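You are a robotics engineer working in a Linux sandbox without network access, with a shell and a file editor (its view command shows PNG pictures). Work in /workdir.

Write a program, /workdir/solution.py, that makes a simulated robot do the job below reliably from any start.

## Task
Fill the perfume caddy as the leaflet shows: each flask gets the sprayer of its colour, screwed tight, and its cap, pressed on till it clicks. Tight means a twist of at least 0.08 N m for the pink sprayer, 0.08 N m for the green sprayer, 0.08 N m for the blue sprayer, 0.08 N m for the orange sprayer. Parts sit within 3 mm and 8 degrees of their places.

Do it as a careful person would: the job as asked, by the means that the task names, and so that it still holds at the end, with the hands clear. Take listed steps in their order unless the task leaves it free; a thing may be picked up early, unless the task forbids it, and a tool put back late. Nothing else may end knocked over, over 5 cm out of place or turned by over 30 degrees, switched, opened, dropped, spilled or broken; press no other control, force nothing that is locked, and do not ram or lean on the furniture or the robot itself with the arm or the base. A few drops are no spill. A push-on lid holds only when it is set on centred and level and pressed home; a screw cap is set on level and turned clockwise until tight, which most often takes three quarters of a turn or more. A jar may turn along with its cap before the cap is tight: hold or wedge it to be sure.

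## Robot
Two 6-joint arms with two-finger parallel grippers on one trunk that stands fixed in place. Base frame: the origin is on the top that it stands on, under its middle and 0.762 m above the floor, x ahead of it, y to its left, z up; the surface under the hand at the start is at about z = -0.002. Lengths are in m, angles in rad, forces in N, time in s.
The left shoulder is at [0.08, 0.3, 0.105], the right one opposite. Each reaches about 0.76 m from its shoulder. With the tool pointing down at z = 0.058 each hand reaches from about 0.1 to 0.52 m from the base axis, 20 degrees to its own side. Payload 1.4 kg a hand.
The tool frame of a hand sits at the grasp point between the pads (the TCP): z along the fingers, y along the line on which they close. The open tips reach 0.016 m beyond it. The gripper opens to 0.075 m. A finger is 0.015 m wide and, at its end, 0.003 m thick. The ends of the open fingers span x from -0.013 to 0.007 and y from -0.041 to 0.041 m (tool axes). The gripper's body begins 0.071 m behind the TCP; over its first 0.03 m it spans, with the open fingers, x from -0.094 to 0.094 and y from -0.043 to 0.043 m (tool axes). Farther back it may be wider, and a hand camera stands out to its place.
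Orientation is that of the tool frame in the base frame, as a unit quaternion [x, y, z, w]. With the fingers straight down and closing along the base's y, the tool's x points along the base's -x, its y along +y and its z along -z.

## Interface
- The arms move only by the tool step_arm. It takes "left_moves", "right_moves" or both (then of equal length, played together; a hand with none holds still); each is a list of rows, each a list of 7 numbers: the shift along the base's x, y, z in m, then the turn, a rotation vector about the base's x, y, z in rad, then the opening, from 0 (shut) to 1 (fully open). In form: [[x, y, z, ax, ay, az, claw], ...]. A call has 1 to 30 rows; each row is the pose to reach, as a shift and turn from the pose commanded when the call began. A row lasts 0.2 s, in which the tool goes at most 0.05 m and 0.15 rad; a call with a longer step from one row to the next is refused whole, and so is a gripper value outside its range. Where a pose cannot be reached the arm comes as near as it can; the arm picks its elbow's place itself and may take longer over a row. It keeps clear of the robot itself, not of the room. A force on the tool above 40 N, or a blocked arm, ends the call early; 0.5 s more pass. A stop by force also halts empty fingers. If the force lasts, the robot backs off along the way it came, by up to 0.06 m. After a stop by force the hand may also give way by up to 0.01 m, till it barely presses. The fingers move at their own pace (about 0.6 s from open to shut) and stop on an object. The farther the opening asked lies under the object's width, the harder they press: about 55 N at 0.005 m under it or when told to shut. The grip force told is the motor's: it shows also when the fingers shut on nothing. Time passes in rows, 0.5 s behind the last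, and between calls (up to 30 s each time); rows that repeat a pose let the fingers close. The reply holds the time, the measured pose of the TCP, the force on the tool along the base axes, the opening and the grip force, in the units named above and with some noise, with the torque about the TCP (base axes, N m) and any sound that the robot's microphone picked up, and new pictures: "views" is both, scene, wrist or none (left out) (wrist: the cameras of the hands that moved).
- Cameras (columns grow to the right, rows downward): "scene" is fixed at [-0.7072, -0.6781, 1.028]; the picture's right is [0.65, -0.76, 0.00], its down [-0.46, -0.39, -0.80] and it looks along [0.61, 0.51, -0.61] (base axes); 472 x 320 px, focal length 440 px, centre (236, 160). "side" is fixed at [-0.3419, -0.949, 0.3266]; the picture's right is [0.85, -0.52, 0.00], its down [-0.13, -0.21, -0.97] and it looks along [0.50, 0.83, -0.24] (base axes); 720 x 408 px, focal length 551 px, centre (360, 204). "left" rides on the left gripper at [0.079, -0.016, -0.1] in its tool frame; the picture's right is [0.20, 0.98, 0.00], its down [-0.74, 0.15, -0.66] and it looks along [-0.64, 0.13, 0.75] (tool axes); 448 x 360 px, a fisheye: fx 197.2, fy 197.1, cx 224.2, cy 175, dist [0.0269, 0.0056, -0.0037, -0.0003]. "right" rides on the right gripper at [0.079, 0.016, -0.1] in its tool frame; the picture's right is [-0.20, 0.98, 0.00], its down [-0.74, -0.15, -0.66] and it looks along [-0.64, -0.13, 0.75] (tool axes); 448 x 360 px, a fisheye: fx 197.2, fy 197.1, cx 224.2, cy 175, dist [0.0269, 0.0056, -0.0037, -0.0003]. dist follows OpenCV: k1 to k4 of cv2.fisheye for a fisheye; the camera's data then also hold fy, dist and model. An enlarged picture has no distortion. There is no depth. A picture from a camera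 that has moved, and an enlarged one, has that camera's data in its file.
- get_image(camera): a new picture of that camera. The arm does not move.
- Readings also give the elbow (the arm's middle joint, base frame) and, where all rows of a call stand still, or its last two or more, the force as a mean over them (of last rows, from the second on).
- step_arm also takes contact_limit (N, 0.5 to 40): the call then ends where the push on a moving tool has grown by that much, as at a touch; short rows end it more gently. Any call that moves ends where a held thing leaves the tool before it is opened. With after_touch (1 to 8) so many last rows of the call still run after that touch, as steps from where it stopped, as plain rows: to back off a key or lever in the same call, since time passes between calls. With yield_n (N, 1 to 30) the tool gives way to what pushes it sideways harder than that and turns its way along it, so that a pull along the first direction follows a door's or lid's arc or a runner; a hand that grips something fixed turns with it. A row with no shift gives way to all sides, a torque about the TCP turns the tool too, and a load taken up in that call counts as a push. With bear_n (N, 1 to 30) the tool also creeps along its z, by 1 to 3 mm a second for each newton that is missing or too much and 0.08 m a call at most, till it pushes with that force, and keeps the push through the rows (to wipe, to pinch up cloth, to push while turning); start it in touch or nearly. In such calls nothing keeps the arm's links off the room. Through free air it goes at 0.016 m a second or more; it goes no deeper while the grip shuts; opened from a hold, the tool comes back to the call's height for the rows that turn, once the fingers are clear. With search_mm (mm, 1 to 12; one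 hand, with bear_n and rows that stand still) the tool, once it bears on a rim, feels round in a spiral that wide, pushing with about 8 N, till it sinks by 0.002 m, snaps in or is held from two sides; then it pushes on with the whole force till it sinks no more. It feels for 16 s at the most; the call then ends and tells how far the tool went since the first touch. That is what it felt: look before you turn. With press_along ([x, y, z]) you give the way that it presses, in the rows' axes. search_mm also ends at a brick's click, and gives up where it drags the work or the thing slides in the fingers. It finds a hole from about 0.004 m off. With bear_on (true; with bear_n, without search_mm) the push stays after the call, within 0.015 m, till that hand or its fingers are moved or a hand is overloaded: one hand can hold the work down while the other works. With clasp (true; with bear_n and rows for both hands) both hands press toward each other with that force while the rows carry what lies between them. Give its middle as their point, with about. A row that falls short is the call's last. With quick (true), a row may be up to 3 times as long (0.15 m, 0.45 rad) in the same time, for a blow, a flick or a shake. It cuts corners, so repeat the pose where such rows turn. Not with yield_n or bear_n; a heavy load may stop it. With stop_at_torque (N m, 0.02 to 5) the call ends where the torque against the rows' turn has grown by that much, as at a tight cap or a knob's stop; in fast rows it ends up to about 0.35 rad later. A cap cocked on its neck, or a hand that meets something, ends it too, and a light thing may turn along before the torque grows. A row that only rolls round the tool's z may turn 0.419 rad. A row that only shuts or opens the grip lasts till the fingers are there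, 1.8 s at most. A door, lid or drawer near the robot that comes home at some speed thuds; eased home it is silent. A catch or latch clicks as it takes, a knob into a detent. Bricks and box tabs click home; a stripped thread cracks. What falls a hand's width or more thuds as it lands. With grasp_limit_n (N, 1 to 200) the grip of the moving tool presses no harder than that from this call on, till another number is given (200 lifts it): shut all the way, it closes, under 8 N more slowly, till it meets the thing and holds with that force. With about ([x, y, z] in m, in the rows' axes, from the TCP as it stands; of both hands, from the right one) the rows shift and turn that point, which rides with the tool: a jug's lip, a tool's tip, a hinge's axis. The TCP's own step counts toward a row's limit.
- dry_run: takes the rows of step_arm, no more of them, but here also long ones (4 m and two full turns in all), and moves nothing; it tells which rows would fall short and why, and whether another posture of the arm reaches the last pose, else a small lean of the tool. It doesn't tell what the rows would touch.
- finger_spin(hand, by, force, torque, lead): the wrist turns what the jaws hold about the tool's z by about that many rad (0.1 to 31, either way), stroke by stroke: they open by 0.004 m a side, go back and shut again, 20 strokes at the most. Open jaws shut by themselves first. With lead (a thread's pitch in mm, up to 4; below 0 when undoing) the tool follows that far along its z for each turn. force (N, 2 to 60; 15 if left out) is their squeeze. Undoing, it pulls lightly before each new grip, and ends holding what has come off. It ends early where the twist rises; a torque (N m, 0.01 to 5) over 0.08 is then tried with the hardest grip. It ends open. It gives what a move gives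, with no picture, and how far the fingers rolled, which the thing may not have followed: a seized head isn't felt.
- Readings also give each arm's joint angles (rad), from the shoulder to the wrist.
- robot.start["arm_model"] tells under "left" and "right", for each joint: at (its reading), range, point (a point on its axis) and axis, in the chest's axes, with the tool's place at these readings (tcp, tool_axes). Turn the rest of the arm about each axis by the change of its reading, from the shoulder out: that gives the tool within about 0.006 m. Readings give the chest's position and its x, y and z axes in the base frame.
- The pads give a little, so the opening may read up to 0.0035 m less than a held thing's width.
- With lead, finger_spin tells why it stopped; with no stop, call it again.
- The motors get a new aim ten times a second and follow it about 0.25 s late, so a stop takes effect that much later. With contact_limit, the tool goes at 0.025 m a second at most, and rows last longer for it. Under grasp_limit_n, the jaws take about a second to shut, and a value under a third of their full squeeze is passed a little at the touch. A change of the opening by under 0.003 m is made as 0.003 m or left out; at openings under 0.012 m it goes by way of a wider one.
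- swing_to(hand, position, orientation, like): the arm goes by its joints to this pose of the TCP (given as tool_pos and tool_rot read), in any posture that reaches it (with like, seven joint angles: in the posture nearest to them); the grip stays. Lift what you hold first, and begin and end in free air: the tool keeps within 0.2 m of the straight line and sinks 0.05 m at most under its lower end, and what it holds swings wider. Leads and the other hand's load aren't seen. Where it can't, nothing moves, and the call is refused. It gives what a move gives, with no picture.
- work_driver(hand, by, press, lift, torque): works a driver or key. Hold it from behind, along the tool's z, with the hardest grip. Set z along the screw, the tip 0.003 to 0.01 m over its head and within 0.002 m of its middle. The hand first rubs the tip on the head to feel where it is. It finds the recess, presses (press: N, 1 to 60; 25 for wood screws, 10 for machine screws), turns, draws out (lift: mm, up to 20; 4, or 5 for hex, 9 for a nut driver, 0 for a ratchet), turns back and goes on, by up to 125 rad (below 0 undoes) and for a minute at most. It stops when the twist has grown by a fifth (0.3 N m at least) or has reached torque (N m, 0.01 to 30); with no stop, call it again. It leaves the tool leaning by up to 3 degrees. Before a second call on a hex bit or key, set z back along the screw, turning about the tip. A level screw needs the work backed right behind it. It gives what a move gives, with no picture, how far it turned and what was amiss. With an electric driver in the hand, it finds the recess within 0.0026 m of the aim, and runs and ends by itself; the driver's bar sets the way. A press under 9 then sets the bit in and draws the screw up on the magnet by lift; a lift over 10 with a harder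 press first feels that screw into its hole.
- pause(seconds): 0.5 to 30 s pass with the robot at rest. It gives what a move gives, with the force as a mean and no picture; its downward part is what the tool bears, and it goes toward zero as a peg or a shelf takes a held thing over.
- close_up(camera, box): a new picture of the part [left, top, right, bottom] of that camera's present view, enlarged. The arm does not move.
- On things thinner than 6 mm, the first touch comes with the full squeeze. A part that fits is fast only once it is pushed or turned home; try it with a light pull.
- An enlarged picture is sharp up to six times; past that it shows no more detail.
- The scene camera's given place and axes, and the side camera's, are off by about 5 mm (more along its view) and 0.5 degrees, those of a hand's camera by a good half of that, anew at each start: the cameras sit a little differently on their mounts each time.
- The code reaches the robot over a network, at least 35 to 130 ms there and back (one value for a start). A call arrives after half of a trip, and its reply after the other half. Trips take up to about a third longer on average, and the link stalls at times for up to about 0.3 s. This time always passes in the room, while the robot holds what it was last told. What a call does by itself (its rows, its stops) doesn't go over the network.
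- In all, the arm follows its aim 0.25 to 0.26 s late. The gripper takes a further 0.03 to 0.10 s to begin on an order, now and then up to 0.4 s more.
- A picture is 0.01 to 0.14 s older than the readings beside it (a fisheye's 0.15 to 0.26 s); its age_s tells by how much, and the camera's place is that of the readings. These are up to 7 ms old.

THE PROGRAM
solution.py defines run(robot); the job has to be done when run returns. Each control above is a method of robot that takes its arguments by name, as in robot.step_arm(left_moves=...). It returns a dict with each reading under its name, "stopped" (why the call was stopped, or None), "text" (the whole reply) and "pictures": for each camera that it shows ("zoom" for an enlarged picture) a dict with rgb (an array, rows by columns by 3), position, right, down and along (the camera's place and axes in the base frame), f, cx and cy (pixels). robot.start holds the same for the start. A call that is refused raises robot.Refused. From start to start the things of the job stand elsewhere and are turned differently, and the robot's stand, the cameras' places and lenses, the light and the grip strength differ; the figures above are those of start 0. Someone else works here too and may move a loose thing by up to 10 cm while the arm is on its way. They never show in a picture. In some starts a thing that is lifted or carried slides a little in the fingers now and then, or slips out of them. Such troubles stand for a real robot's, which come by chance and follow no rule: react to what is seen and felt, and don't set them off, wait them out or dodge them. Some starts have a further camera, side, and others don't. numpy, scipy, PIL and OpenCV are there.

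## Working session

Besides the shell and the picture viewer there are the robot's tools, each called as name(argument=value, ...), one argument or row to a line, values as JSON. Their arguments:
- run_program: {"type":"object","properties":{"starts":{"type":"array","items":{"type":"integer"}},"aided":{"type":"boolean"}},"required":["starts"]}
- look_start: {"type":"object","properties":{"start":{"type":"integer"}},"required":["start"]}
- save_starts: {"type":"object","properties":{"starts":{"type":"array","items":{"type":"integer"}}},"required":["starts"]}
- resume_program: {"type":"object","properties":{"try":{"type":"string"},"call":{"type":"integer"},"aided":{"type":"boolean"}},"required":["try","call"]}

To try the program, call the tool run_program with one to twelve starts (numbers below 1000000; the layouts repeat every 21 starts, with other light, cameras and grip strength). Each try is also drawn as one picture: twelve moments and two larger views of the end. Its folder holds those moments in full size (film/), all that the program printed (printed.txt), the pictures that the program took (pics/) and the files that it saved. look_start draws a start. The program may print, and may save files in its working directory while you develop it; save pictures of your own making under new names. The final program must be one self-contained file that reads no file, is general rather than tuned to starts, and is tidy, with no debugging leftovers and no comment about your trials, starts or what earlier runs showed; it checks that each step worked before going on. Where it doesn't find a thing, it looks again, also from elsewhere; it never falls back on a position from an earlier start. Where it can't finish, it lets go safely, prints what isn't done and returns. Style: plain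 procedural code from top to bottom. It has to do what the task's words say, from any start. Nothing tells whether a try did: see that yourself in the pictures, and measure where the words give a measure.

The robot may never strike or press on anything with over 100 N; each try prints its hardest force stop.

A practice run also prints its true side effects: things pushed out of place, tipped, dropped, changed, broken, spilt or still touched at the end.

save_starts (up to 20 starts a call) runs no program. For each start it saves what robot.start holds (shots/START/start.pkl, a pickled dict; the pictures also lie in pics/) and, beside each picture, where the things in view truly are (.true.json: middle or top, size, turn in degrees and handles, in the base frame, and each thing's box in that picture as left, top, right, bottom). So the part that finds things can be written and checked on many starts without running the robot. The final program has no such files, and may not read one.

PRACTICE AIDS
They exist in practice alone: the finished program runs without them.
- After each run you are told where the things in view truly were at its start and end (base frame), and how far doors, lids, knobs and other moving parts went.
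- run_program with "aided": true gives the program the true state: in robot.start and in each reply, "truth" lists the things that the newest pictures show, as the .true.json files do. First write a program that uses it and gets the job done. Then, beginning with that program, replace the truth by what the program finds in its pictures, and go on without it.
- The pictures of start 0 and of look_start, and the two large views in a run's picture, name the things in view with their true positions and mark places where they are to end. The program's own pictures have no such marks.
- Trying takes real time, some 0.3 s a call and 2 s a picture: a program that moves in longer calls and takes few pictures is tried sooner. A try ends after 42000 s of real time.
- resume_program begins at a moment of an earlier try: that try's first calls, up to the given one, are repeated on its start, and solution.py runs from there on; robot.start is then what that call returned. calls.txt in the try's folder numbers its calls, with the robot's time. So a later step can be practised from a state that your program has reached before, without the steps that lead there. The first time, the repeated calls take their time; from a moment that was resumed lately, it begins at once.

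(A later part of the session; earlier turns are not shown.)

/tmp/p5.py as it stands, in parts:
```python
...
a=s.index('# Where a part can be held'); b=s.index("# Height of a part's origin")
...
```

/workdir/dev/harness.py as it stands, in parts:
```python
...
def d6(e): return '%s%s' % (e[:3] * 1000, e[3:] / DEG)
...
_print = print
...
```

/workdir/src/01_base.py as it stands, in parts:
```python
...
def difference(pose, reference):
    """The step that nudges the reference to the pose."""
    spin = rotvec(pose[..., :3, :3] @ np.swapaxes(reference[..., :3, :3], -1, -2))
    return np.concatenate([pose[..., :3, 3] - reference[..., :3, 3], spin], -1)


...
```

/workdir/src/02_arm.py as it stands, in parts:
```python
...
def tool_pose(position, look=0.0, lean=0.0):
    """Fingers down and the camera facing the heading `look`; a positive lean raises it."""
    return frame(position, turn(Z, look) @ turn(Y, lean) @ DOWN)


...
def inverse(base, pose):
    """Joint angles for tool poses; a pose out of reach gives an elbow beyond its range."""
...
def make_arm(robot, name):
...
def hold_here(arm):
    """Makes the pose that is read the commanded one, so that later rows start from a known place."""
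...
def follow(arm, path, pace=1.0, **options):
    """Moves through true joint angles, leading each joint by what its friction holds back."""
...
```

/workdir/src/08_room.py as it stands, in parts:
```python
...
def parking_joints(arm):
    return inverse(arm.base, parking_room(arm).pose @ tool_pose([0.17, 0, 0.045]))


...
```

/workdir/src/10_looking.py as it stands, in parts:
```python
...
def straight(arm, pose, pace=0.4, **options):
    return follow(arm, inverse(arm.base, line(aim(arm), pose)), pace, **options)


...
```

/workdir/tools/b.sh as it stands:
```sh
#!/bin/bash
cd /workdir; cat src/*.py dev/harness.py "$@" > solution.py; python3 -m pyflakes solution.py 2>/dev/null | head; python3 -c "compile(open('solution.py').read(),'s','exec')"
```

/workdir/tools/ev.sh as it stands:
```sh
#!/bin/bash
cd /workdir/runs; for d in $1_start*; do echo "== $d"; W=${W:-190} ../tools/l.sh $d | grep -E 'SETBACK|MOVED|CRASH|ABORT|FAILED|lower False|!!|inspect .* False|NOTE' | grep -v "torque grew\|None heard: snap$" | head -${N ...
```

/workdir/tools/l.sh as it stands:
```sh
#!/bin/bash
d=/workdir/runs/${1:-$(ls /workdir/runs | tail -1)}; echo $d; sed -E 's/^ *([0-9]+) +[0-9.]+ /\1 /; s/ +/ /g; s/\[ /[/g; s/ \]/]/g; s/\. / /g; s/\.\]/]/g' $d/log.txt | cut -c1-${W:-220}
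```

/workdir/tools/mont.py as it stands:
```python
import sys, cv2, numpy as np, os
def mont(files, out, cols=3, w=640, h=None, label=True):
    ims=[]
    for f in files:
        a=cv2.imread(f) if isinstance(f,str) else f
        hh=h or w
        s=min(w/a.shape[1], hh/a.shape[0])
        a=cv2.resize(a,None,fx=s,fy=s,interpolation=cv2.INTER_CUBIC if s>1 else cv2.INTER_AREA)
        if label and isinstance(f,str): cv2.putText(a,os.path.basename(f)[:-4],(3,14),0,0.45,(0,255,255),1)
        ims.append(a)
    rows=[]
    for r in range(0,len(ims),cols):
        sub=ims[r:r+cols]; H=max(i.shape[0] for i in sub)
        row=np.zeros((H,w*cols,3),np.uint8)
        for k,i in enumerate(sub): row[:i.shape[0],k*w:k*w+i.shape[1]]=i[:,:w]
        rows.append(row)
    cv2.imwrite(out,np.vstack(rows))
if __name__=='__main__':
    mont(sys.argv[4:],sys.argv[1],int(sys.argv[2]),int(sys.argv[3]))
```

run_program(
  starts=[6,19],
  aided=true,
)

```text
start 6: the program ran to its end; ended at 2298 s after 1771 calls; force stops 0; side effects: none; picture: runs/028_start6/film.png
truly, at the start (base frame, m): pink scent flask middle [0.377, 0.31, 0.033], turned 24.0 degrees; green scent flask middle [0.32, 0.169, 0.033], turned -123.0 degrees; blue scent flask middle [0.43, -0.375, 0.033], turned -144.0 degrees; orange scent flask middle [0.239, -0.379, 0.033], turned 5.0 degrees; little funnel middle [0.445, -0.308, 0.017], turned 111.0 degrees; dropper middle [0.238, -0.316, 0.025], turned -179.0 degrees; pink sprayer middle [0.317, 0.314, 0.009], turned -81.0 degrees; pink flask cap middle [0.284, 0.24, 0.012], turned 36.0 degrees; green sprayer middle [0.231, 0.165, 0.009], turned 24.0 degrees; green flask cap middle [0.441, 0.307, 0.012], turned 177.0 degrees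; blue sprayer middle [0.42, -0.04, 0.042], turned 175.0 degrees; blue flask cap middle [0.288, -0.36, 0.012], turned -171.0 degrees; orange sprayer middle [0.385, -0.066, 0.009], turned -17.0 degrees; orange flask cap middle [0.337, -0.402, 0.012], turned 142.0 degrees; nail polish cap middle [0.513, 0.253, 0.038], turned -93.0 degrees; nail polish bottle middle [0.513, 0.253, 0.016], turned -93.0 degrees
truly, at the end (base frame, m): pink scent flask middle [0.327, -0.036, 0.039], turned -90.0 degrees; green scent flask middle [0.327, -0.096, 0.039], turned 178.0 degrees; blue scent flask middle [0.327, -0.156, 0.039], turned 1.0 degrees; orange scent flask middle [0.327, -0.216, 0.039], turned 87.0 degrees; little funnel middle [0.306, -0.274, 0.045], turned -175.0 degrees; dropper middle [0.352, -0.274, 0.032], turned -144.0 degrees; pink sprayer middle [0.327, -0.036, 0.055], turned -80.0 degrees; pink flask cap middle [0.327, -0.036, 0.093], turned -43.0 degrees; green sprayer middle [0.327, -0.096, 0.055], turned -108.0 degrees; green flask cap middle [0.327, -0.096, 0.093], turned 171.0 degrees; blue sprayer middle [0.488, -0.054, 0.004], turned -2.0 degrees; blue flask cap middle [0.306, -0.36, 0.012], turned -171.0 degrees; orange sprayer middle [0.327, -0.216, 0.055], turned -21.0 degrees; orange flask cap middle [0.327, -0.216, 0.093], turned -169.0 degrees; face wash tube cap middle [0.258, -0.513, 0.025], turned 88.0 degrees; checked cloth middle [0.32, 0.48, -0.004], its own corners [[0.219, 0.367, -0.004], [0.425, 0.371, -0.004], [0.417, 0.585, -0.002], [0.209, 0.578, -0.005]], 98% lying open
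truly, parts that move: upper vanity chest drawer slides from 0 (shut) to 150 (open) mm: 0 at the start, 0 to 0 on the way, 0 at the end
setbacks 8 unfinished ['blue sprayer', 'blue cap']

start 19: the program ran to its end; ended at 2146 s after 1378 calls; force stops 0; side effects: sc cap pink is still touched; picture: runs/028_start19/film.png
truly, at the start (base frame, m): pink scent flask middle [0.224, 0.154, 0.034], turned -117.0 degrees; green scent flask middle [0.28, 0.14, 0.034], turned 132.0 degrees; blue scent flask middle [0.318, -0.44, 0.034], turned -44.0 degrees; orange scent flask middle [0.446, -0.417, 0.008], turned 69.0 degrees; little funnel middle [0.406, -0.185, 0.018], turned 99.0 degrees; dropper middle [0.349, -0.18, 0.026], turned -178.0 degrees; pink sprayer middle [0.456, 0.28, 0.01], turned -28.0 degrees; pink flask cap middle [0.235, 0.298, 0.013], turned -119.0 degrees; green sprayer middle [0.255, 0.221, 0.01], turned 78.0 degrees; green flask cap middle [0.362, 0.3, 0.013], turned 169.0 degrees; blue sprayer middle [0.424, -0.085, 0.01], turned -49.0 degrees; blue flask cap middle [0.393, -0.479, 0.013], turned 46.0 degrees; orange sprayer middle [0.349, -0.118, 0.01], turned -44.0 degrees; orange flask cap middle [0.218, -0.444, 0.013], turned 1.0 degrees; nail polish cap middle [0.526, 0.293, 0.039], turned -88.0 degrees; nail polish cap middle [0.51, 0.214, 0.039], turned -97.0 degrees
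truly, at the end (base frame, m): pink scent flask middle [0.281, -0.054, 0.04], turned 172.0 degrees; green scent flask middle [0.277, -0.114, 0.04], turned 82.0 degrees; blue scent flask middle [0.272, -0.174, 0.04], turned 82.0 degrees; orange scent flask middle [0.267, -0.234, 0.04], turned 82.0 degrees; little funnel middle [0.406, -0.185, 0.018], turned 99.0 degrees; dropper middle [0.349, -0.18, 0.026], turned -178.0 degrees; pink sprayer middle [0.281, -0.054, 0.056], turned 135.0 degrees; pink flask cap middle [0.241, 0.29, 0.013], turned -112.0 degrees; green sprayer middle [0.277, -0.114, 0.056], turned -104.0 degrees; green flask cap middle [0.362, 0.3, 0.013], turned 169.0 degrees; blue sprayer middle [0.272, -0.174, 0.056], turned 63.0 degrees; blue flask cap middle [0.393, -0.479, 0.013], turned 46.0 degrees; orange sprayer middle [0.267, -0.234, 0.056], turned -31.0 degrees; orange flask cap middle [0.218, -0.444, 0.013], turned 1.0 degrees; face wash tube cap middle [0.192, -0.528, 0.025], turned 84.0 degrees; checked cloth middle [0.337, 0.457, -0.003], its own corners [[0.226, 0.353, -0.003], [0.432, 0.34, -0.003], [0.442, 0.553, -0.001], [0.234, 0.564, -0.004]], 98% lying open
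truly, parts that move: upper vanity chest drawer slides from 0 (shut) to 150 (open) mm: 0 at the start, 0 to 0 on the way, 0 at the end; lower vanity chest drawer slides from 0 (shut) to 150 (open) mm: 0 at the start, 0 to 0 on the way, 0 at the end
ABORT setbacks
setbacks 9 unfinished ['pink cap', 'green cap', 'blue cap', 'orange cap', 'funnel', 'dropper']
```

```bash
cd /workdir && N=30 tools/ev.sh 028
```

```text
== 028_start19
329 !! step_arm None right hand out of reach, approached as far as the arm can: row 15 (row 15: the arm would meet the robot's body; short by 0.004 m and 0.0 rad)
330 !! swing_to None 
330 lower False [0.6 -0.4 5.2][0.8 0.1 0.1]
347 !! step_arm None right hand out of reach, approached as far as the arm can: row 2 (row 2: the arm would meet the robot's body; short by 0.006 m and 0.0 rad)
348 !! swing_to None 
348 lower False [-0 0.2 3.9][0 0.5 -0.1]
709 SETBACK in take : the fingers didn't close on the blue sprayer as planned
727 NOTE check_rig [0 0 0][0 0 0] [-0 0 0][-0 -0 -0] TRUE@727 [1 0.1 -10.5] tilt 0 yaw -94.0
761 SETBACK in take : the fingers didn't close on the blue sprayer as planned
783 NOTE check_rig [0 0 0][0 0 0] [-0 0 0][-0 -0 -0] TRUE@783 [1 0.1 -10.5] tilt 0 yaw -94.0
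794 inspect blue sprayer False 0.13 [-80.7 137.4 -15.3] tilt 86.4 head -132 mid [-70 149.2 -16.3] TRUE@794 [-77 176.9 -23.5] tilt 90 yaw 177.0
833 SETBACK in take : the hand didn't get to the blue sprayer
854 NOTE check_rig [0 0 0][0 0 0] [-0 0 0][-0 -0 -0] TRUE@854 [1 0.1 -10.5] tilt 0 yaw -94.0
1190 SETBACK in take : the hand didn't get to the pink cap
1211 NOTE check_rig [0 0 0][0 0 0] [-0 0 0][-0 -0 -0] TRUE@1211 [1 0.1 -10.5] tilt 0 yaw -94.0
1230 SETBACK in take : the hand didn't get to the pink cap
1248 NOTE check_rig [0 0 0][0 0 0] [-0 0 0][-0 -0 -0] TRUE@1248 [1 0.1 -10.5] tilt 0 yaw -94.0
1266 SETBACK in take : the hand didn't get to the pink cap
1286 NOTE check_rig [0 0 0][0 0 0] [-0 0 0][-0 -0 -0] TRUE@1286 [1 0.1 -10.5] tilt 0 yaw -94.0
1303 SETBACK in take : the hand didn't get to the pink cap
1322 NOTE check_rig [0 0 0][0 0 0] [-0 0 0][-0 -0 -0] TRUE@1322 [1 0.1 -10.5] tilt 0 yaw -94.0
1339 SETBACK in take : the hand didn't get to the pink cap
1358 NOTE check_rig [0 0 0][0 0 0] [-0 0 0][-0 -0 -0] TRUE@1358 [1 0.1 -10.5] tilt 0 yaw -94.0
1378 SETBACK in take : the hand didn't get to the pink cap
1378 ABORT setbacks
== 028_start6
398 NOTE check_rig [0 0 0][0 0 0] [-0 -0 0][-0 -0 -0] TRUE@398 [0 0 -10.5] tilt 0 yaw -90.0
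656 !! step_arm stopped in row 3 (left hand): the held thing left the tool; the commanded pose is now the measured one stopped in row 3 (left hand): the held thing left the tool; the command
658 SETBACK in work_loose : the blue sprayer is stuck
676 NOTE check_rig [1.4 2.3 0][0 -0 0.2] [1.3 2.2 0][0 -0 0.4] TRUE@676 [-2 1 -10.5] tilt 0 yaw -89.0
685 inspect blue sprayer False 0.17 [-113.7 114 41.7] tilt 17.4 head -162 mid [-109.2 115.5 26.4] TRUE@685 [-111.4 114.6 15.5] tilt 1 yaw 175.0
773 MOVED pink flask since 772 [-116.9 4.6 12.5] tilt 0 -> TRUE@773 [-114.9 6.6 12.5] tilt 0 yaw -91.0
773 MOVED pink sprayer since 772 [-116.9 4.6 28.5] tilt 0 -> TRUE@773 [-114.9 6.6 28.5] tilt 0 yaw -81.0
773 MOVED pink cap since 772 [-391.2 -13.6 -14.5] tilt 0 -> TRUE@773 [-389.2 -11.6 -14.5] tilt 0 yaw 36.0
773 MOVED green cap since 772 [-454 146.3 -14.5] tilt 0 -> TRUE@773 [-452 148.3 -14.5] tilt 0 yaw 176.0
779 MOVED perfume caddy since 772 [0.1 4 -10.5] tilt 0 -> TRUE@779 [2.1 6 -10.5] tilt 0 yaw -90.0
780 MOVED green flask since 779 [-54.9 5.8 12.5] tilt 0 -> TRUE@780 [-54.9 8.8 12.5] tilt 0 yaw 177.0
780 MOVED pink cap since 779 [-389.2 -10.6 -14.5] tilt 0 -> TRUE@780 [-389.1 -7.6 -14.5] tilt 0 yaw 36.0
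780 MOVED green sprayer since 779 [-54.9 5.8 28.5] tilt 0 -> TRUE@780 [-54.9 8.8 28.5] tilt 0 yaw -110.0
780 MOVED green cap since 779 [-451 148.3 -14.5] tilt 0 -> TRUE@780 [-449.9 152.3 -14.5] tilt 0 yaw 176.0
780 !! step_arm stopped in row 8 (left hand): the held thing left the tool; the commanded pose is now the measured one stopped in row 8 (left hand): the held thing left the tool; the command
782 SETBACK in work_loose : the blue sprayer is stuck
802 NOTE check_rig [8.7 -1.2 0][0 -0 -0.4] [7.2 -1.2 0][-0 0 -0.3] TRUE@802 [3.1 8 -10.5] tilt 0 yaw -90.0
811 inspect blue sprayer False 0.13 [-91.5 144.8 67.7] tilt 44.8 head -49 mid [-98.8 153.3 56.3] TRUE@811 [-105.3 126.5 21.5] tilt 2 yaw -175.0
880 MOVED funnel since 879 [166 140.7 -9.5] tilt 0 -> TRUE@880 [163 141.8 -9.5] tilt 0 yaw 110.0
880 MOVED green cap since 879 [-446.9 154.2 -14.5] tilt 0 -> TRUE@880 [-449.9 153.3 -14.5] tilt 0 yaw 176.0
881 MOVED blue flask since 880 [5.1 7.9 12.5] tilt 0 -> TRUE@881 [7.1 9.9 12.5] tilt 0 yaw 1.0
881 MOVED funnel since 880 [163 141.8 -9.5] tilt 0 -> TRUE@881 [166 142.7 -9.5] tilt 0 yaw 110.0
881 MOVED dropper since 880 [163.1 -64.3 -1.5] tilt 0 -> TRUE@881 [165.2 -62.3 -1.5] tilt 0 yaw -179.0
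881 MOVED pink cap since 880 [-388.1 -6.6 -14.5] tilt 0 -> TRUE@881 [-386.1 -4.6 -14.5] tilt 0 yaw 35.0
881 MOVED green cap since 880 [-449.9 153.3 -14.5] tilt 0 -> TRUE@881 [-445.9 155.2 -14.5] tilt 0 yaw 176.0
881 MOVED orange sprayer since 880 [-78.8 87.1 -17.5] tilt 90 -> TRUE@881 [-76.8 89.1 -17.5] tilt 90 yaw -17.0
881 MOVED purple work board since 880 [-88.6 32.2 -5.5] tilt 0 -> TRUE@881 [-86.5 34.2 -5.5] tilt 0 yaw -90.0
888 MOVED pink flask since 887 [-112.9 11.6 12.5] tilt 0 -> TRUE@888 [-109.9 11.5 12.5] tilt 0 yaw -91.0
888 MOVED green flask since 887 [-52.9 10.7 12.5] tilt 0 -> TRUE@888 [-49.9 10.7 12.5] tilt 0 yaw 177.0
888 MOVED blue flask since 887 [7.1 9.9 12.5] tilt 0 -> TRUE@888 [10.1 8.9 12.5] tilt 0 yaw 1.0
```

```bash
cd /workdir && W=170 tools/l.sh 028_start19 | awk '($1>=305 && $1<=365) || ($1>=695 && $1<=712) || ($1>=745 && $1<=765)|| ($1>=822 && $1<=835) || ($1>=865 && $1<=885) || ($1>=1178 && $1<=1192) || ($1>=1222 && $1<=1232)' | grep -v " look \| path " 
```

```text
307 inspect orange flask True 0.50 [279.5 35.8 -13.5] tilt 89.8 head 144 mid [279.5 35.8 -13.5] TRUE@307 [280.2 35.3 -13.5] tilt 90 yaw 140.0
307 pick right worth -6 w28 h11 d6 lean 32 skew 0 slant -10 pitch -57 swivel 0
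312 refine take orange flask 0.50 [-0.2 0.2 0][-0 -0 0.1]
313 straight r [267.3 44.2 10.1] miss [0.3 0.5 0][0.1 0.3 -0.1] F [0.8 -0.1 2.4] w 37.6
314 straight r [265.1 45.8 -4.1] miss [0.2 -0.1 0.8][0 0.1 0.1] F [-1.6 -0.5 1.8] w 37.6
315 home_in [0.4 -0.1 0.4][0 0.1 0.1]
317 straight r [272.2 40.6 46.6] miss [1.2 1.1 -2.4][0.3 -0.1 -0.3] F [0.6 -0.4 -2.8] w 28.0
317 took orange flask w 28.0 grip [10.6 0 17] pitch -57.3 side -0.0
324 check_grip w 28.0 grip [10.6 -0 17.1] pitch -57.6 side 1.0 like 0.39 views 1 mid [64.1 -0.7 49] TRUE@324 [64.2 -0.4 49.5] tilt 0 yaw 86.0
324 refine set_in caddy 0.65 [0 0 0][-0 -0 -0]
325 straight r [63.7 -8.7 59.1] miss [-1.4 -1.2 -0.8][-0.2 0.5 -0.1] F [-1 3.2 0.4] w 28.0
326 home_in [-0.6 -0.4 -0.6][-0.1 0.5 0.4]
327 straight r [63.7 -8.7 46.1] miss [-0.6 -0.9 1.3][0.1 0.2 0.2] F [0.1 1.7 1.3] w 28.0
328 straight r [63.4 -8.5 37.1] miss [-0.9 -1.6 3.4][0.2 0.1 0.1] F [-2 -0.1 4] w 28.0
329 !! step_arm None right hand out of reach, approached as far as the arm can: row 15 (row 15: the arm would meet the robot's body; short by 0.004 m and 0.0 rad)
330 !! swing_to None 
330 lower False [0.6 -0.4 5.2][0.8 0.1 0.1]
331 straight r [63.7 -8.7 66.1] miss [-1.6 -1.6 -5.4][-0.7 0.8 0.1] F [-0.4 -1.7 -3.6] w 28.0
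340 check_grip w 28.0 grip [10.7 -0.4 16.9] pitch -58.0 side 0.5 like 0.42 views 2 mid [64.7 -2 43.9] TRUE@340 [64.3 -1.4 44.5] tilt 1 yaw 88.0
340 refine set_in caddy 0.67 [-0 0 0][-0 -0 -0]
341 straight r [63.2 -8.7 59] miss [-2.4 -1.2 -3.8][-0.5 0.9 0.2] F [-0.1 0.2 1.9] w 28.0
344 home_in [-0.2 -0 -2.8][-0.8 1.2 -0]
345 straight r [63.2 -8.7 46] miss [0.2 0.5 -2.8][-0.4 1 -0.3] F [2.1 -0.2 1.9] w 28.0
346 straight r [63.4 -8.8 37] miss [0.1 0.4 -2.8][0 0.5 -0.1] F [0 2.9 1.7] w 28.0
347 !! step_arm None right hand out of reach, approached as far as the arm can: row 2 (row 2: the arm would meet the robot's body; short by 0.006 m and 0.0 rad)
348 !! swing_to None 
348 straight r [63.4 -8.8 28] miss [0 0.4 5.9][0 0.5 -0.1] F [0.7 1.4 2] w 28.0
348 lower False [-0 0.2 3.9][0 0.5 -0.1]
349 straight r [63.2 -8.7 66] miss [-1.3 -0.6 -4.4][-0.6 0.9 0.3] F [0.3 -0.9 -4] w 28.0
361 check_grip w 28.0 grip [10.5 0.3 16.8] pitch -57.7 side 0.2 like 0.41 views 2 mid [64.3 -1 43.1] TRUE@361 [65.2 -0.3 43.5] tilt 1 yaw 88.0
361 refine set_in caddy 0.69 [-0 0 0][-0 -0 -0]
362 straight r [63.4 -8.7 58.8] miss [-1.7 -0.1 -2.5][-0.5 0.9 0.5] F [0.6 -1 2.1] w 28.0
365 home_in [-0.8 -1.1 -2][-0.7 1 0]
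696 inspect blue sprayer True 0.56 [-85.3 133.4 -17.3] tilt 90.3 head -45 mid [-96.6 144.7 -17.3] TRUE@696 [-96.7 145.4 -17.5] tilt 90 yaw -49.0
696 pick right worth -57 w3 h-34 d4 lean -49 skew -0 slant -33 pitch 31 swivel 35
703 refine take blue sprayer 0.53 [0.1 -0.4 -0.1][-0 0 0]
704 straight r [-95.3 150.5 0.3] miss [0.1 1.4 0.3][0.5 0 -0.4] F [-3.3 -2 0.8] w 25.6
705 straight r [-101.1 153.9 -7.4] miss [2.1 0.4 3.3][0.6 -0.5 -0.6] F [-1.7 -2.5 2.7] w 25.6
708 home_in [3.2 1.9 2.5][0.8 -1.2 -0.4]
709 SETBACK in take : the fingers didn't close on the blue sprayer as planned
709 PRINT Setback: the fingers didn't close on the blue sprayer as planned.
709 CHECKPOINT blue sprayer
711 straight r [-82 142.6 21.6] miss [-2.1 -1 -3.8][0.2 0.8 -0.7] F [3.9 1.6 -0.3] w 12.8
755 refine take blue sprayer 0.53 [0.2 0 -0][-0 0 0.1]
756 straight l [-95.3 157.7 4.8] miss [5 3.1 -2.7][0.5 1.1 -0.6] F [8.3 -11.7 1] w 27.2
757 straight l [-101.6 163.3 -4.6] miss [3.6 0.8 0.2][0.1 0.7 -0.8] F [3.6 -6.8 2] w 27.2
760 home_in [0.3 2.5 -2.2][0.3 0.9 -0.7]
761 SETBACK in take : the fingers didn't close on the blue sprayer as planned
761 PRINT Setback: the fingers didn't close on the blue sprayer as planned.
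761 CHECKPOINT blue sprayer
763 straight l [-80.5 144.5 30.1] miss [2 0.3 0.9][-0.2 0.7 -0.7] F [1.1 -0.7 -0.2] w 12.8
822 inspect blue sprayer True 0.48 [-61.5 177.3 -23.4] tilt 89.9 head 1 mid [-77.5 177.2 -23.5] TRUE@822 [-77 176.9 -23.5] tilt 90 yaw 177.0
822 pick left worth -36 w3 h-28 d4 lean -7 skew -4 slant 13 pitch -97 swivel 0
831 refine take blue sprayer 0.42 [-0.2 -0.2 -0][-0 0 0.2]
832 straight l [-85.4 164.5 1.8] miss [4.6 3.4 1.9][-0.2 0.6 -0.5] F [1.1 -1.7 1.1] w 12.8
833 straight l [-89.1 171.6 -11.3] miss [4.7 3.6 2.2][-0.2 0.7 -0.5] F [0.7 -1.5 1.6] w 12.8
833 SETBACK in take : the hand didn't get to the blue sprayer
833 PRINT Setback: the hand didn't get to the blue sprayer.
833 CHECKPOINT blue sprayer
834 straight l [-76.7 148 35.7] miss [2 0.7 -4.8][-0 1.2 -1] F [1 -1.8 -2.2] w 12.8
865 inspect blue sprayer True 0.47 [-61.6 177.3 -23.5] tilt 89.8 head 1 mid [-77.6 177.1 -23.6] TRUE@865 [-77 176.9 -23.5] tilt 90 yaw 177.0
865 pick right worth -42 w3 h-22 d4 lean -22 skew -1 slant -25 pitch 68 swivel 0
872 refine take blue sprayer 0.33 [-0.3 -0 0][0 -0 0.1]
873 straight r [-74.1 165.2 -3] miss [0.7 0.9 3][0.6 -0.7 -0.3] F [-1.9 -3.1 1.7] w 12.8
874 straight r [-79.7 171 -11.9] miss [-0.8 1.2 1.4][0.5 -0.3 -0.2] F [-3.2 -2.2 1.4] w 12.8
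877 home_in [-0.4 1.4 -0.4][0.2 0.1 -0.1]
879 straight r [-61 151.6 21.3] miss [-0.2 0.2 -0.4][0.4 0.1 -0.4] F [3.8 2.9 -1] w 2.0
879 took blue sprayer w 2.0 grip [23.1 -0 4] pitch 67.9 side -0.0
879 stopover -5 [-287.5 -39.7 -17.1] tilt 90.0 head -28
1181 mouth [0 -29]
1181 inspect pink cap True 0.67 [-466 -72 -14.1] tilt 0.4 head 90 mid [-465.9 -72 -13.9] TRUE@1181 [-465.1 -70.8 -14.5] tilt 0 yaw -119.0
1181 pick left worth -1 w25 h2 d6 lean 20 skew 0 slant -12 pitch 20 swivel 0
1188 refine take pink cap 0.60 [-0.2 -0.7 0][0 -0 -0]
1189 straight l [-465.2 -72.1 19.1] miss [9.3 4 -0.6][-0.2 2.5 -0.4] F [0 1.9 1.5] w 34.8
1190 straight l [-461 -73.7 -1.4] miss [8.8 3.8 0][-0.4 2.2 -0.5] F [0.2 -0.3 2.5] w 34.8
1190 SETBACK in take : the hand didn't get to the pink cap
1190 PRINT Setback: the hand didn't get to the pink cap.
1190 CHECKPOINT pink cap
1191 straight l [-475 -68.2 70.5] miss [10 5.3 0][-0.5 2.5 -0.4] F [-0.5 -1.1 -2] w 34.8
1223 mouth [0 -28.3]
1223 inspect pink cap True 0.65 [-465.5 -71 -14.2] tilt 0.1 head 95 mid [-465.5 -71 -14] TRUE@1223 [-465.2 -69.8 -14.5] tilt 0 yaw -119.0
1223 pick left worth -1 w25 h4 d5 lean -15 skew -0 slant 4 pitch -15 swivel 0
1228 refine take pink cap 0.61 [-0.1 -0.3 0][-0 -0 0]
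1229 straight l [-464.7 -71.3 20] miss [10.6 5.1 -0.3][0.7 -1.3 -1.6] F [0.2 0.6 2.4] w 34.8
1230 straight l [-463.4 -71.5 1.7] miss [10.5 4.9 -0.1][0.8 -1.2 -1.7] F [-1.2 1.2 2.6] w 34.8
1230 SETBACK in take : the hand didn't get to the pink cap
1230 PRINT Setback: the hand didn't get to the pink cap.
1230 CHECKPOINT pink cap
1231 straight l [-468 -70.7 66] miss [10.1 5.7 -0.1][1 -1.3 -1.1] F [-0.8 -1.6 -2.2] w 34.8
```

```bash
cd /workdir && cat > dev/e10.py <<'EOF'
def run(robot):
    l,r=[make_arm(robot,n) for n in('left','right')]; l.other,r.other=r,l
    for a in(l,r): straight(a,tool_pose([.25,.3*a.side,.15]),1.)
    def cyc(tag):
        follow(l,inverse(l.base,tool_pose([.25,.2,.15]))); follow(l,parking_joints(l)); _print(tag,d6(difference(l.reading,l.command)))
    cyc('none'); cyc('none')
    for k in range(3):
        s=follow(r,inverse(r.base,tool_pose([.25,-.3,.15],(-1)**k*.8)),stop_at_torque=.02) or straight(r,tool_pose([.25,-.3+.05*(-1)**k,.15]),contact_limit=.5); cyc('stop '+str(s)[:60])
    cyc('none'); hold_here(l); cyc('resynced')
    for k in range(3): hold_here(r); cyc('swing')
    hold_here(l); cyc('resynced')
    rep=robot.step_arm(right_moves=[[0,0,0,0,0,0,1]]); _print(list(rep)); _print(list(robot.get_image(camera='left')))
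EOF
tools/b.sh dev/e10.py; W=170 tools/l.sh 028_start6 | awk '($1>=378 && $1<=400) || ($1>=635 && $1<=662) || ($1>=735 && $1<=783)' | grep -v " look \| path \|MOVED"; grep -h "SETBACK" runs/028_start6/log.txt | cut -c1-140
```

```text
381 PRINT Setback: row 1 steps farther than a row can; nothing moved.
381 CHECKPOINT pink sprayer
382 straight r [-118.7 0.4 95.8] miss [2.8 2.8 1.9][1 -0.8 0] F [-0.9 -1 -0.8] w 31.7
398 NOTE check_rig [0 0 0][0 0 0] [-0 -0 0][-0 -0 -0] TRUE@398 [0 0 -10.5] tilt 0 yaw -90.0
641 inspect blue sprayer True 0.56 [-110.2 112.7 31.4] tilt 1.3 head 92 mid [-110.4 112.5 15.4] TRUE@641 [-109.4 113.5 15.5] tilt 0 yaw 175.0
641 pick left worth -3 w22 h3 d5 lean -30 skew 0 slant 0 pitch -31 swivel 0
649 refine take blue sprayer 0.51 [-0.2 0.3 -0][0 -0 -0]
650 straight l [-114.9 112.4 66.7] miss [0.5 2.6 -2.3][-0.2 -0.2 -1] F [1.9 -1.1 1.4] w 32.1
651 straight l [-114.9 112.2 46.1] miss [0.6 2.8 -2.9][-0.3 -0.3 -1.1] F [4.8 -3.7 1.3] w 32.1
654 home_in [0.2 -0.2 2.2][-0.6 -0.5 -1.1]
656 !! step_arm stopped in row 3 (left hand): the held thing left the tool; the commanded pose is now the measured one stopped in row 3 (left hand): the held thing left t
658 straight l [-115 113.1 118.1] miss [-0.2 -2.6 2.7][-0.8 -0.6 -0.8] F [-5.2 5.3 -2.7] w 31.4
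658 SETBACK in work_loose : the blue sprayer is stuck
658 PRINT Setback: the blue sprayer is stuck.
658 CHECKPOINT blue sprayer
736 home_in [-3.8 -1.1 -2.7][0.5 0.3 -1.1]
743 home_in [-1.3 0.3 -2.1][0.8 0.1 -0.6]
750 home_in [-1.6 -0.2 -2][0.4 -0.1 -1]
757 home_in [-3.2 -0.1 -2.7][0.8 0.2 -0.7]
764 home_in [-1.5 -0.5 0.3][0.3 -0.2 -0.8]
771 home_in [-0.9 -0.3 -1.9][0.4 -0.2 -0.6]
778 home_in [-1.8 0.6 -2][0.6 0 -0.8]
780 !! step_arm stopped in row 8 (left hand): the held thing left the tool; the commanded pose is now the measured one stopped in row 8 (left hand): the held thing left t
782 straight l [-112.9 109.1 112.6] miss [1.2 0.9 -2.2][-0.1 -0.2 0.2] F [-1.9 3.3 -2.3] w 32.0
782 SETBACK in work_loose : the blue sprayer is stuck
782 PRINT Setback: the blue sprayer is stuck.
782 CHECKPOINT blue sprayer
 658  884.4     SETBACK in work_loose : the blue sprayer is stuck
 782 1044.9     SETBACK in work_loose : the blue sprayer is stuck
 910 1205.4    SETBACK in take : the blue sprayer didn't come up with the hand
1157 1452.0    SETBACK in take : the blue sprayer didn't come up with the hand
1216 1523.4    SETBACK in take : no way to take the blue sprayer
1242 1569.5    SETBACK in take : no way to take the blue sprayer
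1266 1605.7    SETBACK in take : no way to take the blue sprayer
```

run_program(
  starts=[19],
  aided=true,
)

```text
start 19: the program ran to its end; ended at 87 s after 37 calls; force stops 0; side effects: none; picture: runs/029_start19/film.png
truly, at the start (base frame, m): pink scent flask middle [0.224, 0.154, 0.034], turned -117.0 degrees; green scent flask middle [0.28, 0.14, 0.034], turned 132.0 degrees; blue scent flask middle [0.318, -0.44, 0.034], turned -44.0 degrees; orange scent flask middle [0.446, -0.417, 0.008], turned 69.0 degrees; little funnel middle [0.406, -0.185, 0.018], turned 99.0 degrees; dropper middle [0.349, -0.18, 0.026], turned -178.0 degrees; pink sprayer middle [0.456, 0.28, 0.01], turned -28.0 degrees; pink flask cap middle [0.235, 0.298, 0.013], turned -119.0 degrees; green sprayer middle [0.255, 0.221, 0.01], turned 78.0 degrees; green flask cap middle [0.362, 0.3, 0.013], turned 169.0 degrees; blue sprayer middle [0.424, -0.085, 0.01], turned -49.0 degrees; blue flask cap middle [0.393, -0.479, 0.013], turned 46.0 degrees; orange sprayer middle [0.349, -0.118, 0.01], turned -44.0 degrees; orange flask cap middle [0.218, -0.444, 0.013], turned 1.0 degrees; nail polish cap middle [0.526, 0.293, 0.039], turned -88.0 degrees; nail polish cap middle [0.51, 0.214, 0.039], turned -97.0 degrees
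truly, at the end (base frame, m): pink scent flask middle [0.224, 0.154, 0.034], turned -117.0 degrees; green scent flask middle [0.28, 0.14, 0.034], turned 132.0 degrees; blue scent flask middle [0.318, -0.44, 0.034], turned -44.0 degrees; orange scent flask middle [0.446, -0.417, 0.008], turned 69.0 degrees; little funnel middle [0.406, -0.185, 0.018], turned 99.0 degrees; dropper middle [0.349, -0.18, 0.026], turned -178.0 degrees; pink sprayer middle [0.456, 0.28, 0.01], turned -28.0 degrees; pink flask cap middle [0.235, 0.298, 0.013], turned -119.0 degrees; green sprayer middle [0.255, 0.221, 0.01], turned 78.0 degrees; green flask cap middle [0.362, 0.3, 0.013], turned 169.0 degrees; blue sprayer middle [0.424, -0.085, 0.01], turned -49.0 degrees; blue flask cap middle [0.393, -0.479, 0.013], turned 46.0 degrees; orange sprayer middle [0.349, -0.118, 0.01], turned -44.0 degrees; orange flask cap middle [0.218, -0.444, 0.013], turned 1.0 degrees; perfume caddy middle [0.272, -0.171, 0.017], turned -94.0 degrees; checked cloth middle [0.337, 0.457, -0.003], its own corners [[0.226, 0.353, -0.003], [0.432, 0.34, -0.003], [0.442, 0.553, -0.001], [0.234, 0.564, -0.004]], 98% lying open
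none [1.4 2.4 0.2][ 0.2 -0.2  0. ]
none [1.5 1.5 0.3][ 0.1 -0.1 -0.1]
stop stopped in row 2 (right hand): the force on the tool changed [3.2 2.8 1.4][ 0.5 -0.2 -0.1]
stop stopped in row 2 (right hand): the force on the tool changed [4.4 4.1 1.6][ 0.9 -0.3 -0.5]
stop stopped in row 2 (right hand): the force on the tool changed [5.9 5.5 1.6][ 1.4 -0.2 -0.5]
none [5.6 4.8 1.7][ 1.1 -0.2 -0.5]
resynced [ 1.2  2.  -0.1][ 0.3 -0.  -0.1]
swing [1.8 1.7 0.5][ 0.3 -0.  -0.1]
swing [1.8 3.2 0.1][ 0.4 -0.1  0.2]
swing [1.5 1.9 0.2][ 0.2  0.2 -0.2]
resynced [2.1 1.6 0. ][ 0.1 -0.  -0.1]
['stopped', 'text', 'time', 'left_tool_pos', 'left_tool_rot', 'left_force', 'left_mean force', 'left_wrist_torque', 'left_width', 'left_finger_force', 'left_joint angles', 'left_elbow', 'right_tool_pos', 'right_tool_rot', 'right_force', 'right_mean force', 'right_wrist_torque', 'right_width', 'right_finger_force', 'right_joint angles', 'right_elbow', "right joints allow a turn about the tool's z of", 'chest position', 'chest axes', 'truth', 'pictures']
['stopped', 'text', 'taken', 'truth', 'pictures']
```

```bash
cd /workdir; W=150 tools/l.sh 028_start6 | awk '($1>=365 && $1<=381) || ($1>=715 && $1<=736) || ($1>=845 && $1<=912)|| ($1>=1140 && $1<=1217)' | grep -v " look \| path \|MOVED\|PRINT\|CHECKP"; sed -n '378,383p' runs/028_start6/calls.txt
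```

```text
365 inspect pink sprayer True 0.47 [-117.6 -0.8 50.7] tilt 0.3 head 102 mid [-117.7 -0.9 34.7] TRUE@365 [-118 0.6 34.5] tilt 0 yaw 100.0
372 refine screw pink sprayer 0.42 [0.3 -0.3 0][0 -0 -0]
373 straight r [-117.3 -0.6 62.7] miss [-2.2 2.5 0.2][0.2 -0.1 0.6] F [-0.4 0.4 2.3] w 30.7
720 refine take blue sprayer 0.53 [-0.1 0 -0][0 -0 0]
721 straight l [-112.6 109.1 64.8] miss [-0.3 -4.3 -0][0.2 -0.7 -0.5] F [3.5 -4.8 1.8] w 31.4
722 straight l [-112.5 109.1 45.8] miss [-0.9 -4 2.3][0.2 -0.8 -0.5] F [2 -2.1 1.5] w 31.4
725 home_in [-0.4 -0.5 -2.8][0.3 -0.3 -0.4]
729 home_in [0 0.4 0.4][0.5 -0.6 -0.9]
736 home_in [-3.8 -1.1 -2.7][0.5 0.3 -1.1]
846 refine take blue sprayer 0.46 [-0.1 0.1 -0][0 0 -0]
847 straight r [-107.8 118.4 65.1] miss [-0.2 -4.8 -0.8][-0.2 -0.7 -1.2] F [1.1 3 2.7] w 31.5
848 straight r [-108 118.5 47.4] miss [-0.5 -4.1 -0.1][-0.2 -0.7 -1.1] F [-0.2 0 3] w 31.5
851 home_in [0.6 -0.2 -0.6][-0.3 -0.3 -1]
858 home_in [-1.3 -0.9 -3.1][-0.5 -0.2 -0.8]
865 home_in [-1 -0.9 -1.4][-0.5 0.2 -1]
872 home_in [-1.3 -1.5 -1.7][-0.5 0.1 -0.6]
879 home_in [-0.8 -2 -1][-0.8 -0.1 -1]
886 home_in [-0.3 -1.2 -0.5][-0.6 0.1 -0.6]
893 home_in [-0.4 -2.1 -0.4][-0.6 0 -0.9]
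900 home_in [0.3 -1.4 -0.5][-0.6 -0 -0.7]
907 home_in [-0.7 -1.3 -0.9][-0.8 -0 -0.9]
908 !! step_arm stopped in row 1 (right hand): the held thing left the tool; the commanded pose is now the measured one stopped in row 1 (right hand):
909 loose w 0.0 grip [0.2 -0 10.5] pitch -45.0 side -0.0
910 straight r [-107.2 118.4 109.8] miss [0.6 -0.4 -0.9][-0.2 -0.2 -0.1] F [-4.7 -6.2 -3.6] w 0.0
910 SETBACK in take : the blue sprayer didn't come up with the hand
1141 home_in [-0.5 0.8 0.1][-0.3 0.5 0.1]
1147 home_in [-0.3 0.1 -0.2][-0.2 0.4 -0.3]
1154 home_in [-1.4 0.4 -2.2][0.4 0.1 -0.1]
1156 loose w 0.0 grip [0.7 -0 11.6] pitch 33.9 side 0.0
1157 straight r [-101.4 135.5 115.7] miss [0.2 -0.7 -2.8][-0.4 0.6 -0.2] F [3.2 4.9 -0.1] w 0.0
1157 SETBACK in take : the blue sprayer didn't come up with the hand
1176 NOTE check_rig [22.7 -1.6 0][-0 -0 -0.9] [18.6 -1.9 0][-0 0 -0.7] TRUE@1176 [3.3 19 -10.5] tilt 0 yaw -90.0
1186 inspect blue sprayer False 0.14 [-110.7 146.4 101.1] tilt 70.3 head -26 mid [-124.1 153.2 95.8] TRUE@1186 [-94.5 181.3 -22.5] tilt 90 yaw -2.0
1216 inspect blue sprayer True 0.50 [-79.3 179.2 -23] tilt 90.2 head -2 mid [-95.3 180 -22.9] TRUE@1216 [-94.5 181.3 -22.5] tilt 90 yaw -2.0
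1216 pick right worth -69 w22 h0 d5 lean -33 skew -1 slant -10 pitch 57 swivel 0
1216 SETBACK in take : no way to take the blue sprayer
378 456.6 s step_arm
379 457.8 s step_arm
380 458.8 s step_arm
381 460.4 s step_arm
382 462.2 s step_arm
383 463.2 s step_arm
```

```bash
cd /workdir && ls runs/028_start6/v*blue_sprayer* | tr '\n' ' '; cat runs/027_start6/printed.txt | cut -c1-150; python3 tools/mont.py /tmp/m.png 2 800 runs/028_start6/v0641_insp* runs/028_start6/v0685_insp* runs/028_start6/v0811_insp* runs/028_start6/v1216_insp*
```

```text
runs/028_start6/v0641_insp_blue_sprayer.jpg runs/028_start6/v0649_hover_blue_sprayer.jpg runs/028_start6/v0685_insp_blue_sprayer.jpg runs/028_start6/v0712_insp_blue_sprayer.jpg runs/028_start6/v0720_hover_blue_sprayer.jpg runs/028_start6/v0811_insp_blue_sprayer.jpg runs/028_start6/v0840_insp_blue_sprayer.jpg runs/028_start6/v0846_hover_blue_sprayer.jpg runs/028_start6/v0937_insp_blue_sprayer.jpg runs/028_start6/v0965_insp_blue_sprayer.jpg runs/028_start6/v0980_insp_blue_sprayer.jpg runs/028_start6/v1122_insp_blue_sprayer.jpg runs/028_start6/v1129_hover_blue_sprayer.jpg runs/028_start6/v1186_insp_blue_sprayer.jpg runs/028_start6/v1216_insp_blue_sprayer.jpg runs/028_start6/v1242_insp_blue_sprayer.jpg runs/028_start6/v1266_insp_blue_sprayer.jpg right [-106.  113.   40.] F [0. 1. 0.] M -22 w 21 [-109.7  113.3   15.5] tilt 2 yaw 175.0 [-84.1  78.  -17.5] t
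1 [-107.  117.   43.] F [ 2.  2. -2.] M 18 w 20 [-108.7  114.3   14.5] tilt 1 yaw 156.0 [-84.1  78.  -17.5] t
3 [-107.  120.   45.] F [ 4.  4. -4.] M 17 w 20 [-107.6  115.3   14.5] tilt 1 yaw 156.0 [-83.1  79.  -17.5] t
5 [-106.  120.   42.] F [ 2.  2. -4.] M 15 w 20 [-106.6  116.3   14.5] tilt 1 yaw 156.0 [-83.1  79.  -17.5] t
7 [-106.  121.   43.] F [-0.  1. -4.] M 11 w 20 [-106.6  117.3   14.5] tilt 1 yaw 156.0 [-83.1  80.  -17.5] t
9 [-106.  122.   44.] F [ 2.  2. -1.] M 14 w 20 [-106.6  118.3   14.5] tilt 1 yaw 156.0 [-83.1  80.  -17.5] t
11 [-104.  123.   42.] F [ 0. -0. -1.] M 11 w 20 [-105.6  119.3   14.5] tilt 1 yaw 156.0 [-82.   81.  -17.5] t
13 [-105.  123.   43.] F [-3. -0. -5.] M 11 w 20 [-105.6  119.3   14.5] tilt 1 yaw 156.0 [-83.   81.  -17.5] t
15 [-104.  123.   43.] F [ 2.  1. -2.] M 22 w 20 [-105.6  120.3   14.5] tilt 2 yaw 156.0 [-82.   81.  -17.5] t
17 [-103.  123.   43.] F [-3. -2. -3.] M 18 w 20 [-103.6  120.2   15.5] tilt 2 yaw 154.0 [-80.   81.  -17.5] t
free [-105.  142.   57.] F [-5. -2. -2.] M -5 w 20 [-120.3  143.4   34.5] tilt 13 yaw -124.0 [-80.   81.  -17.5] t
```

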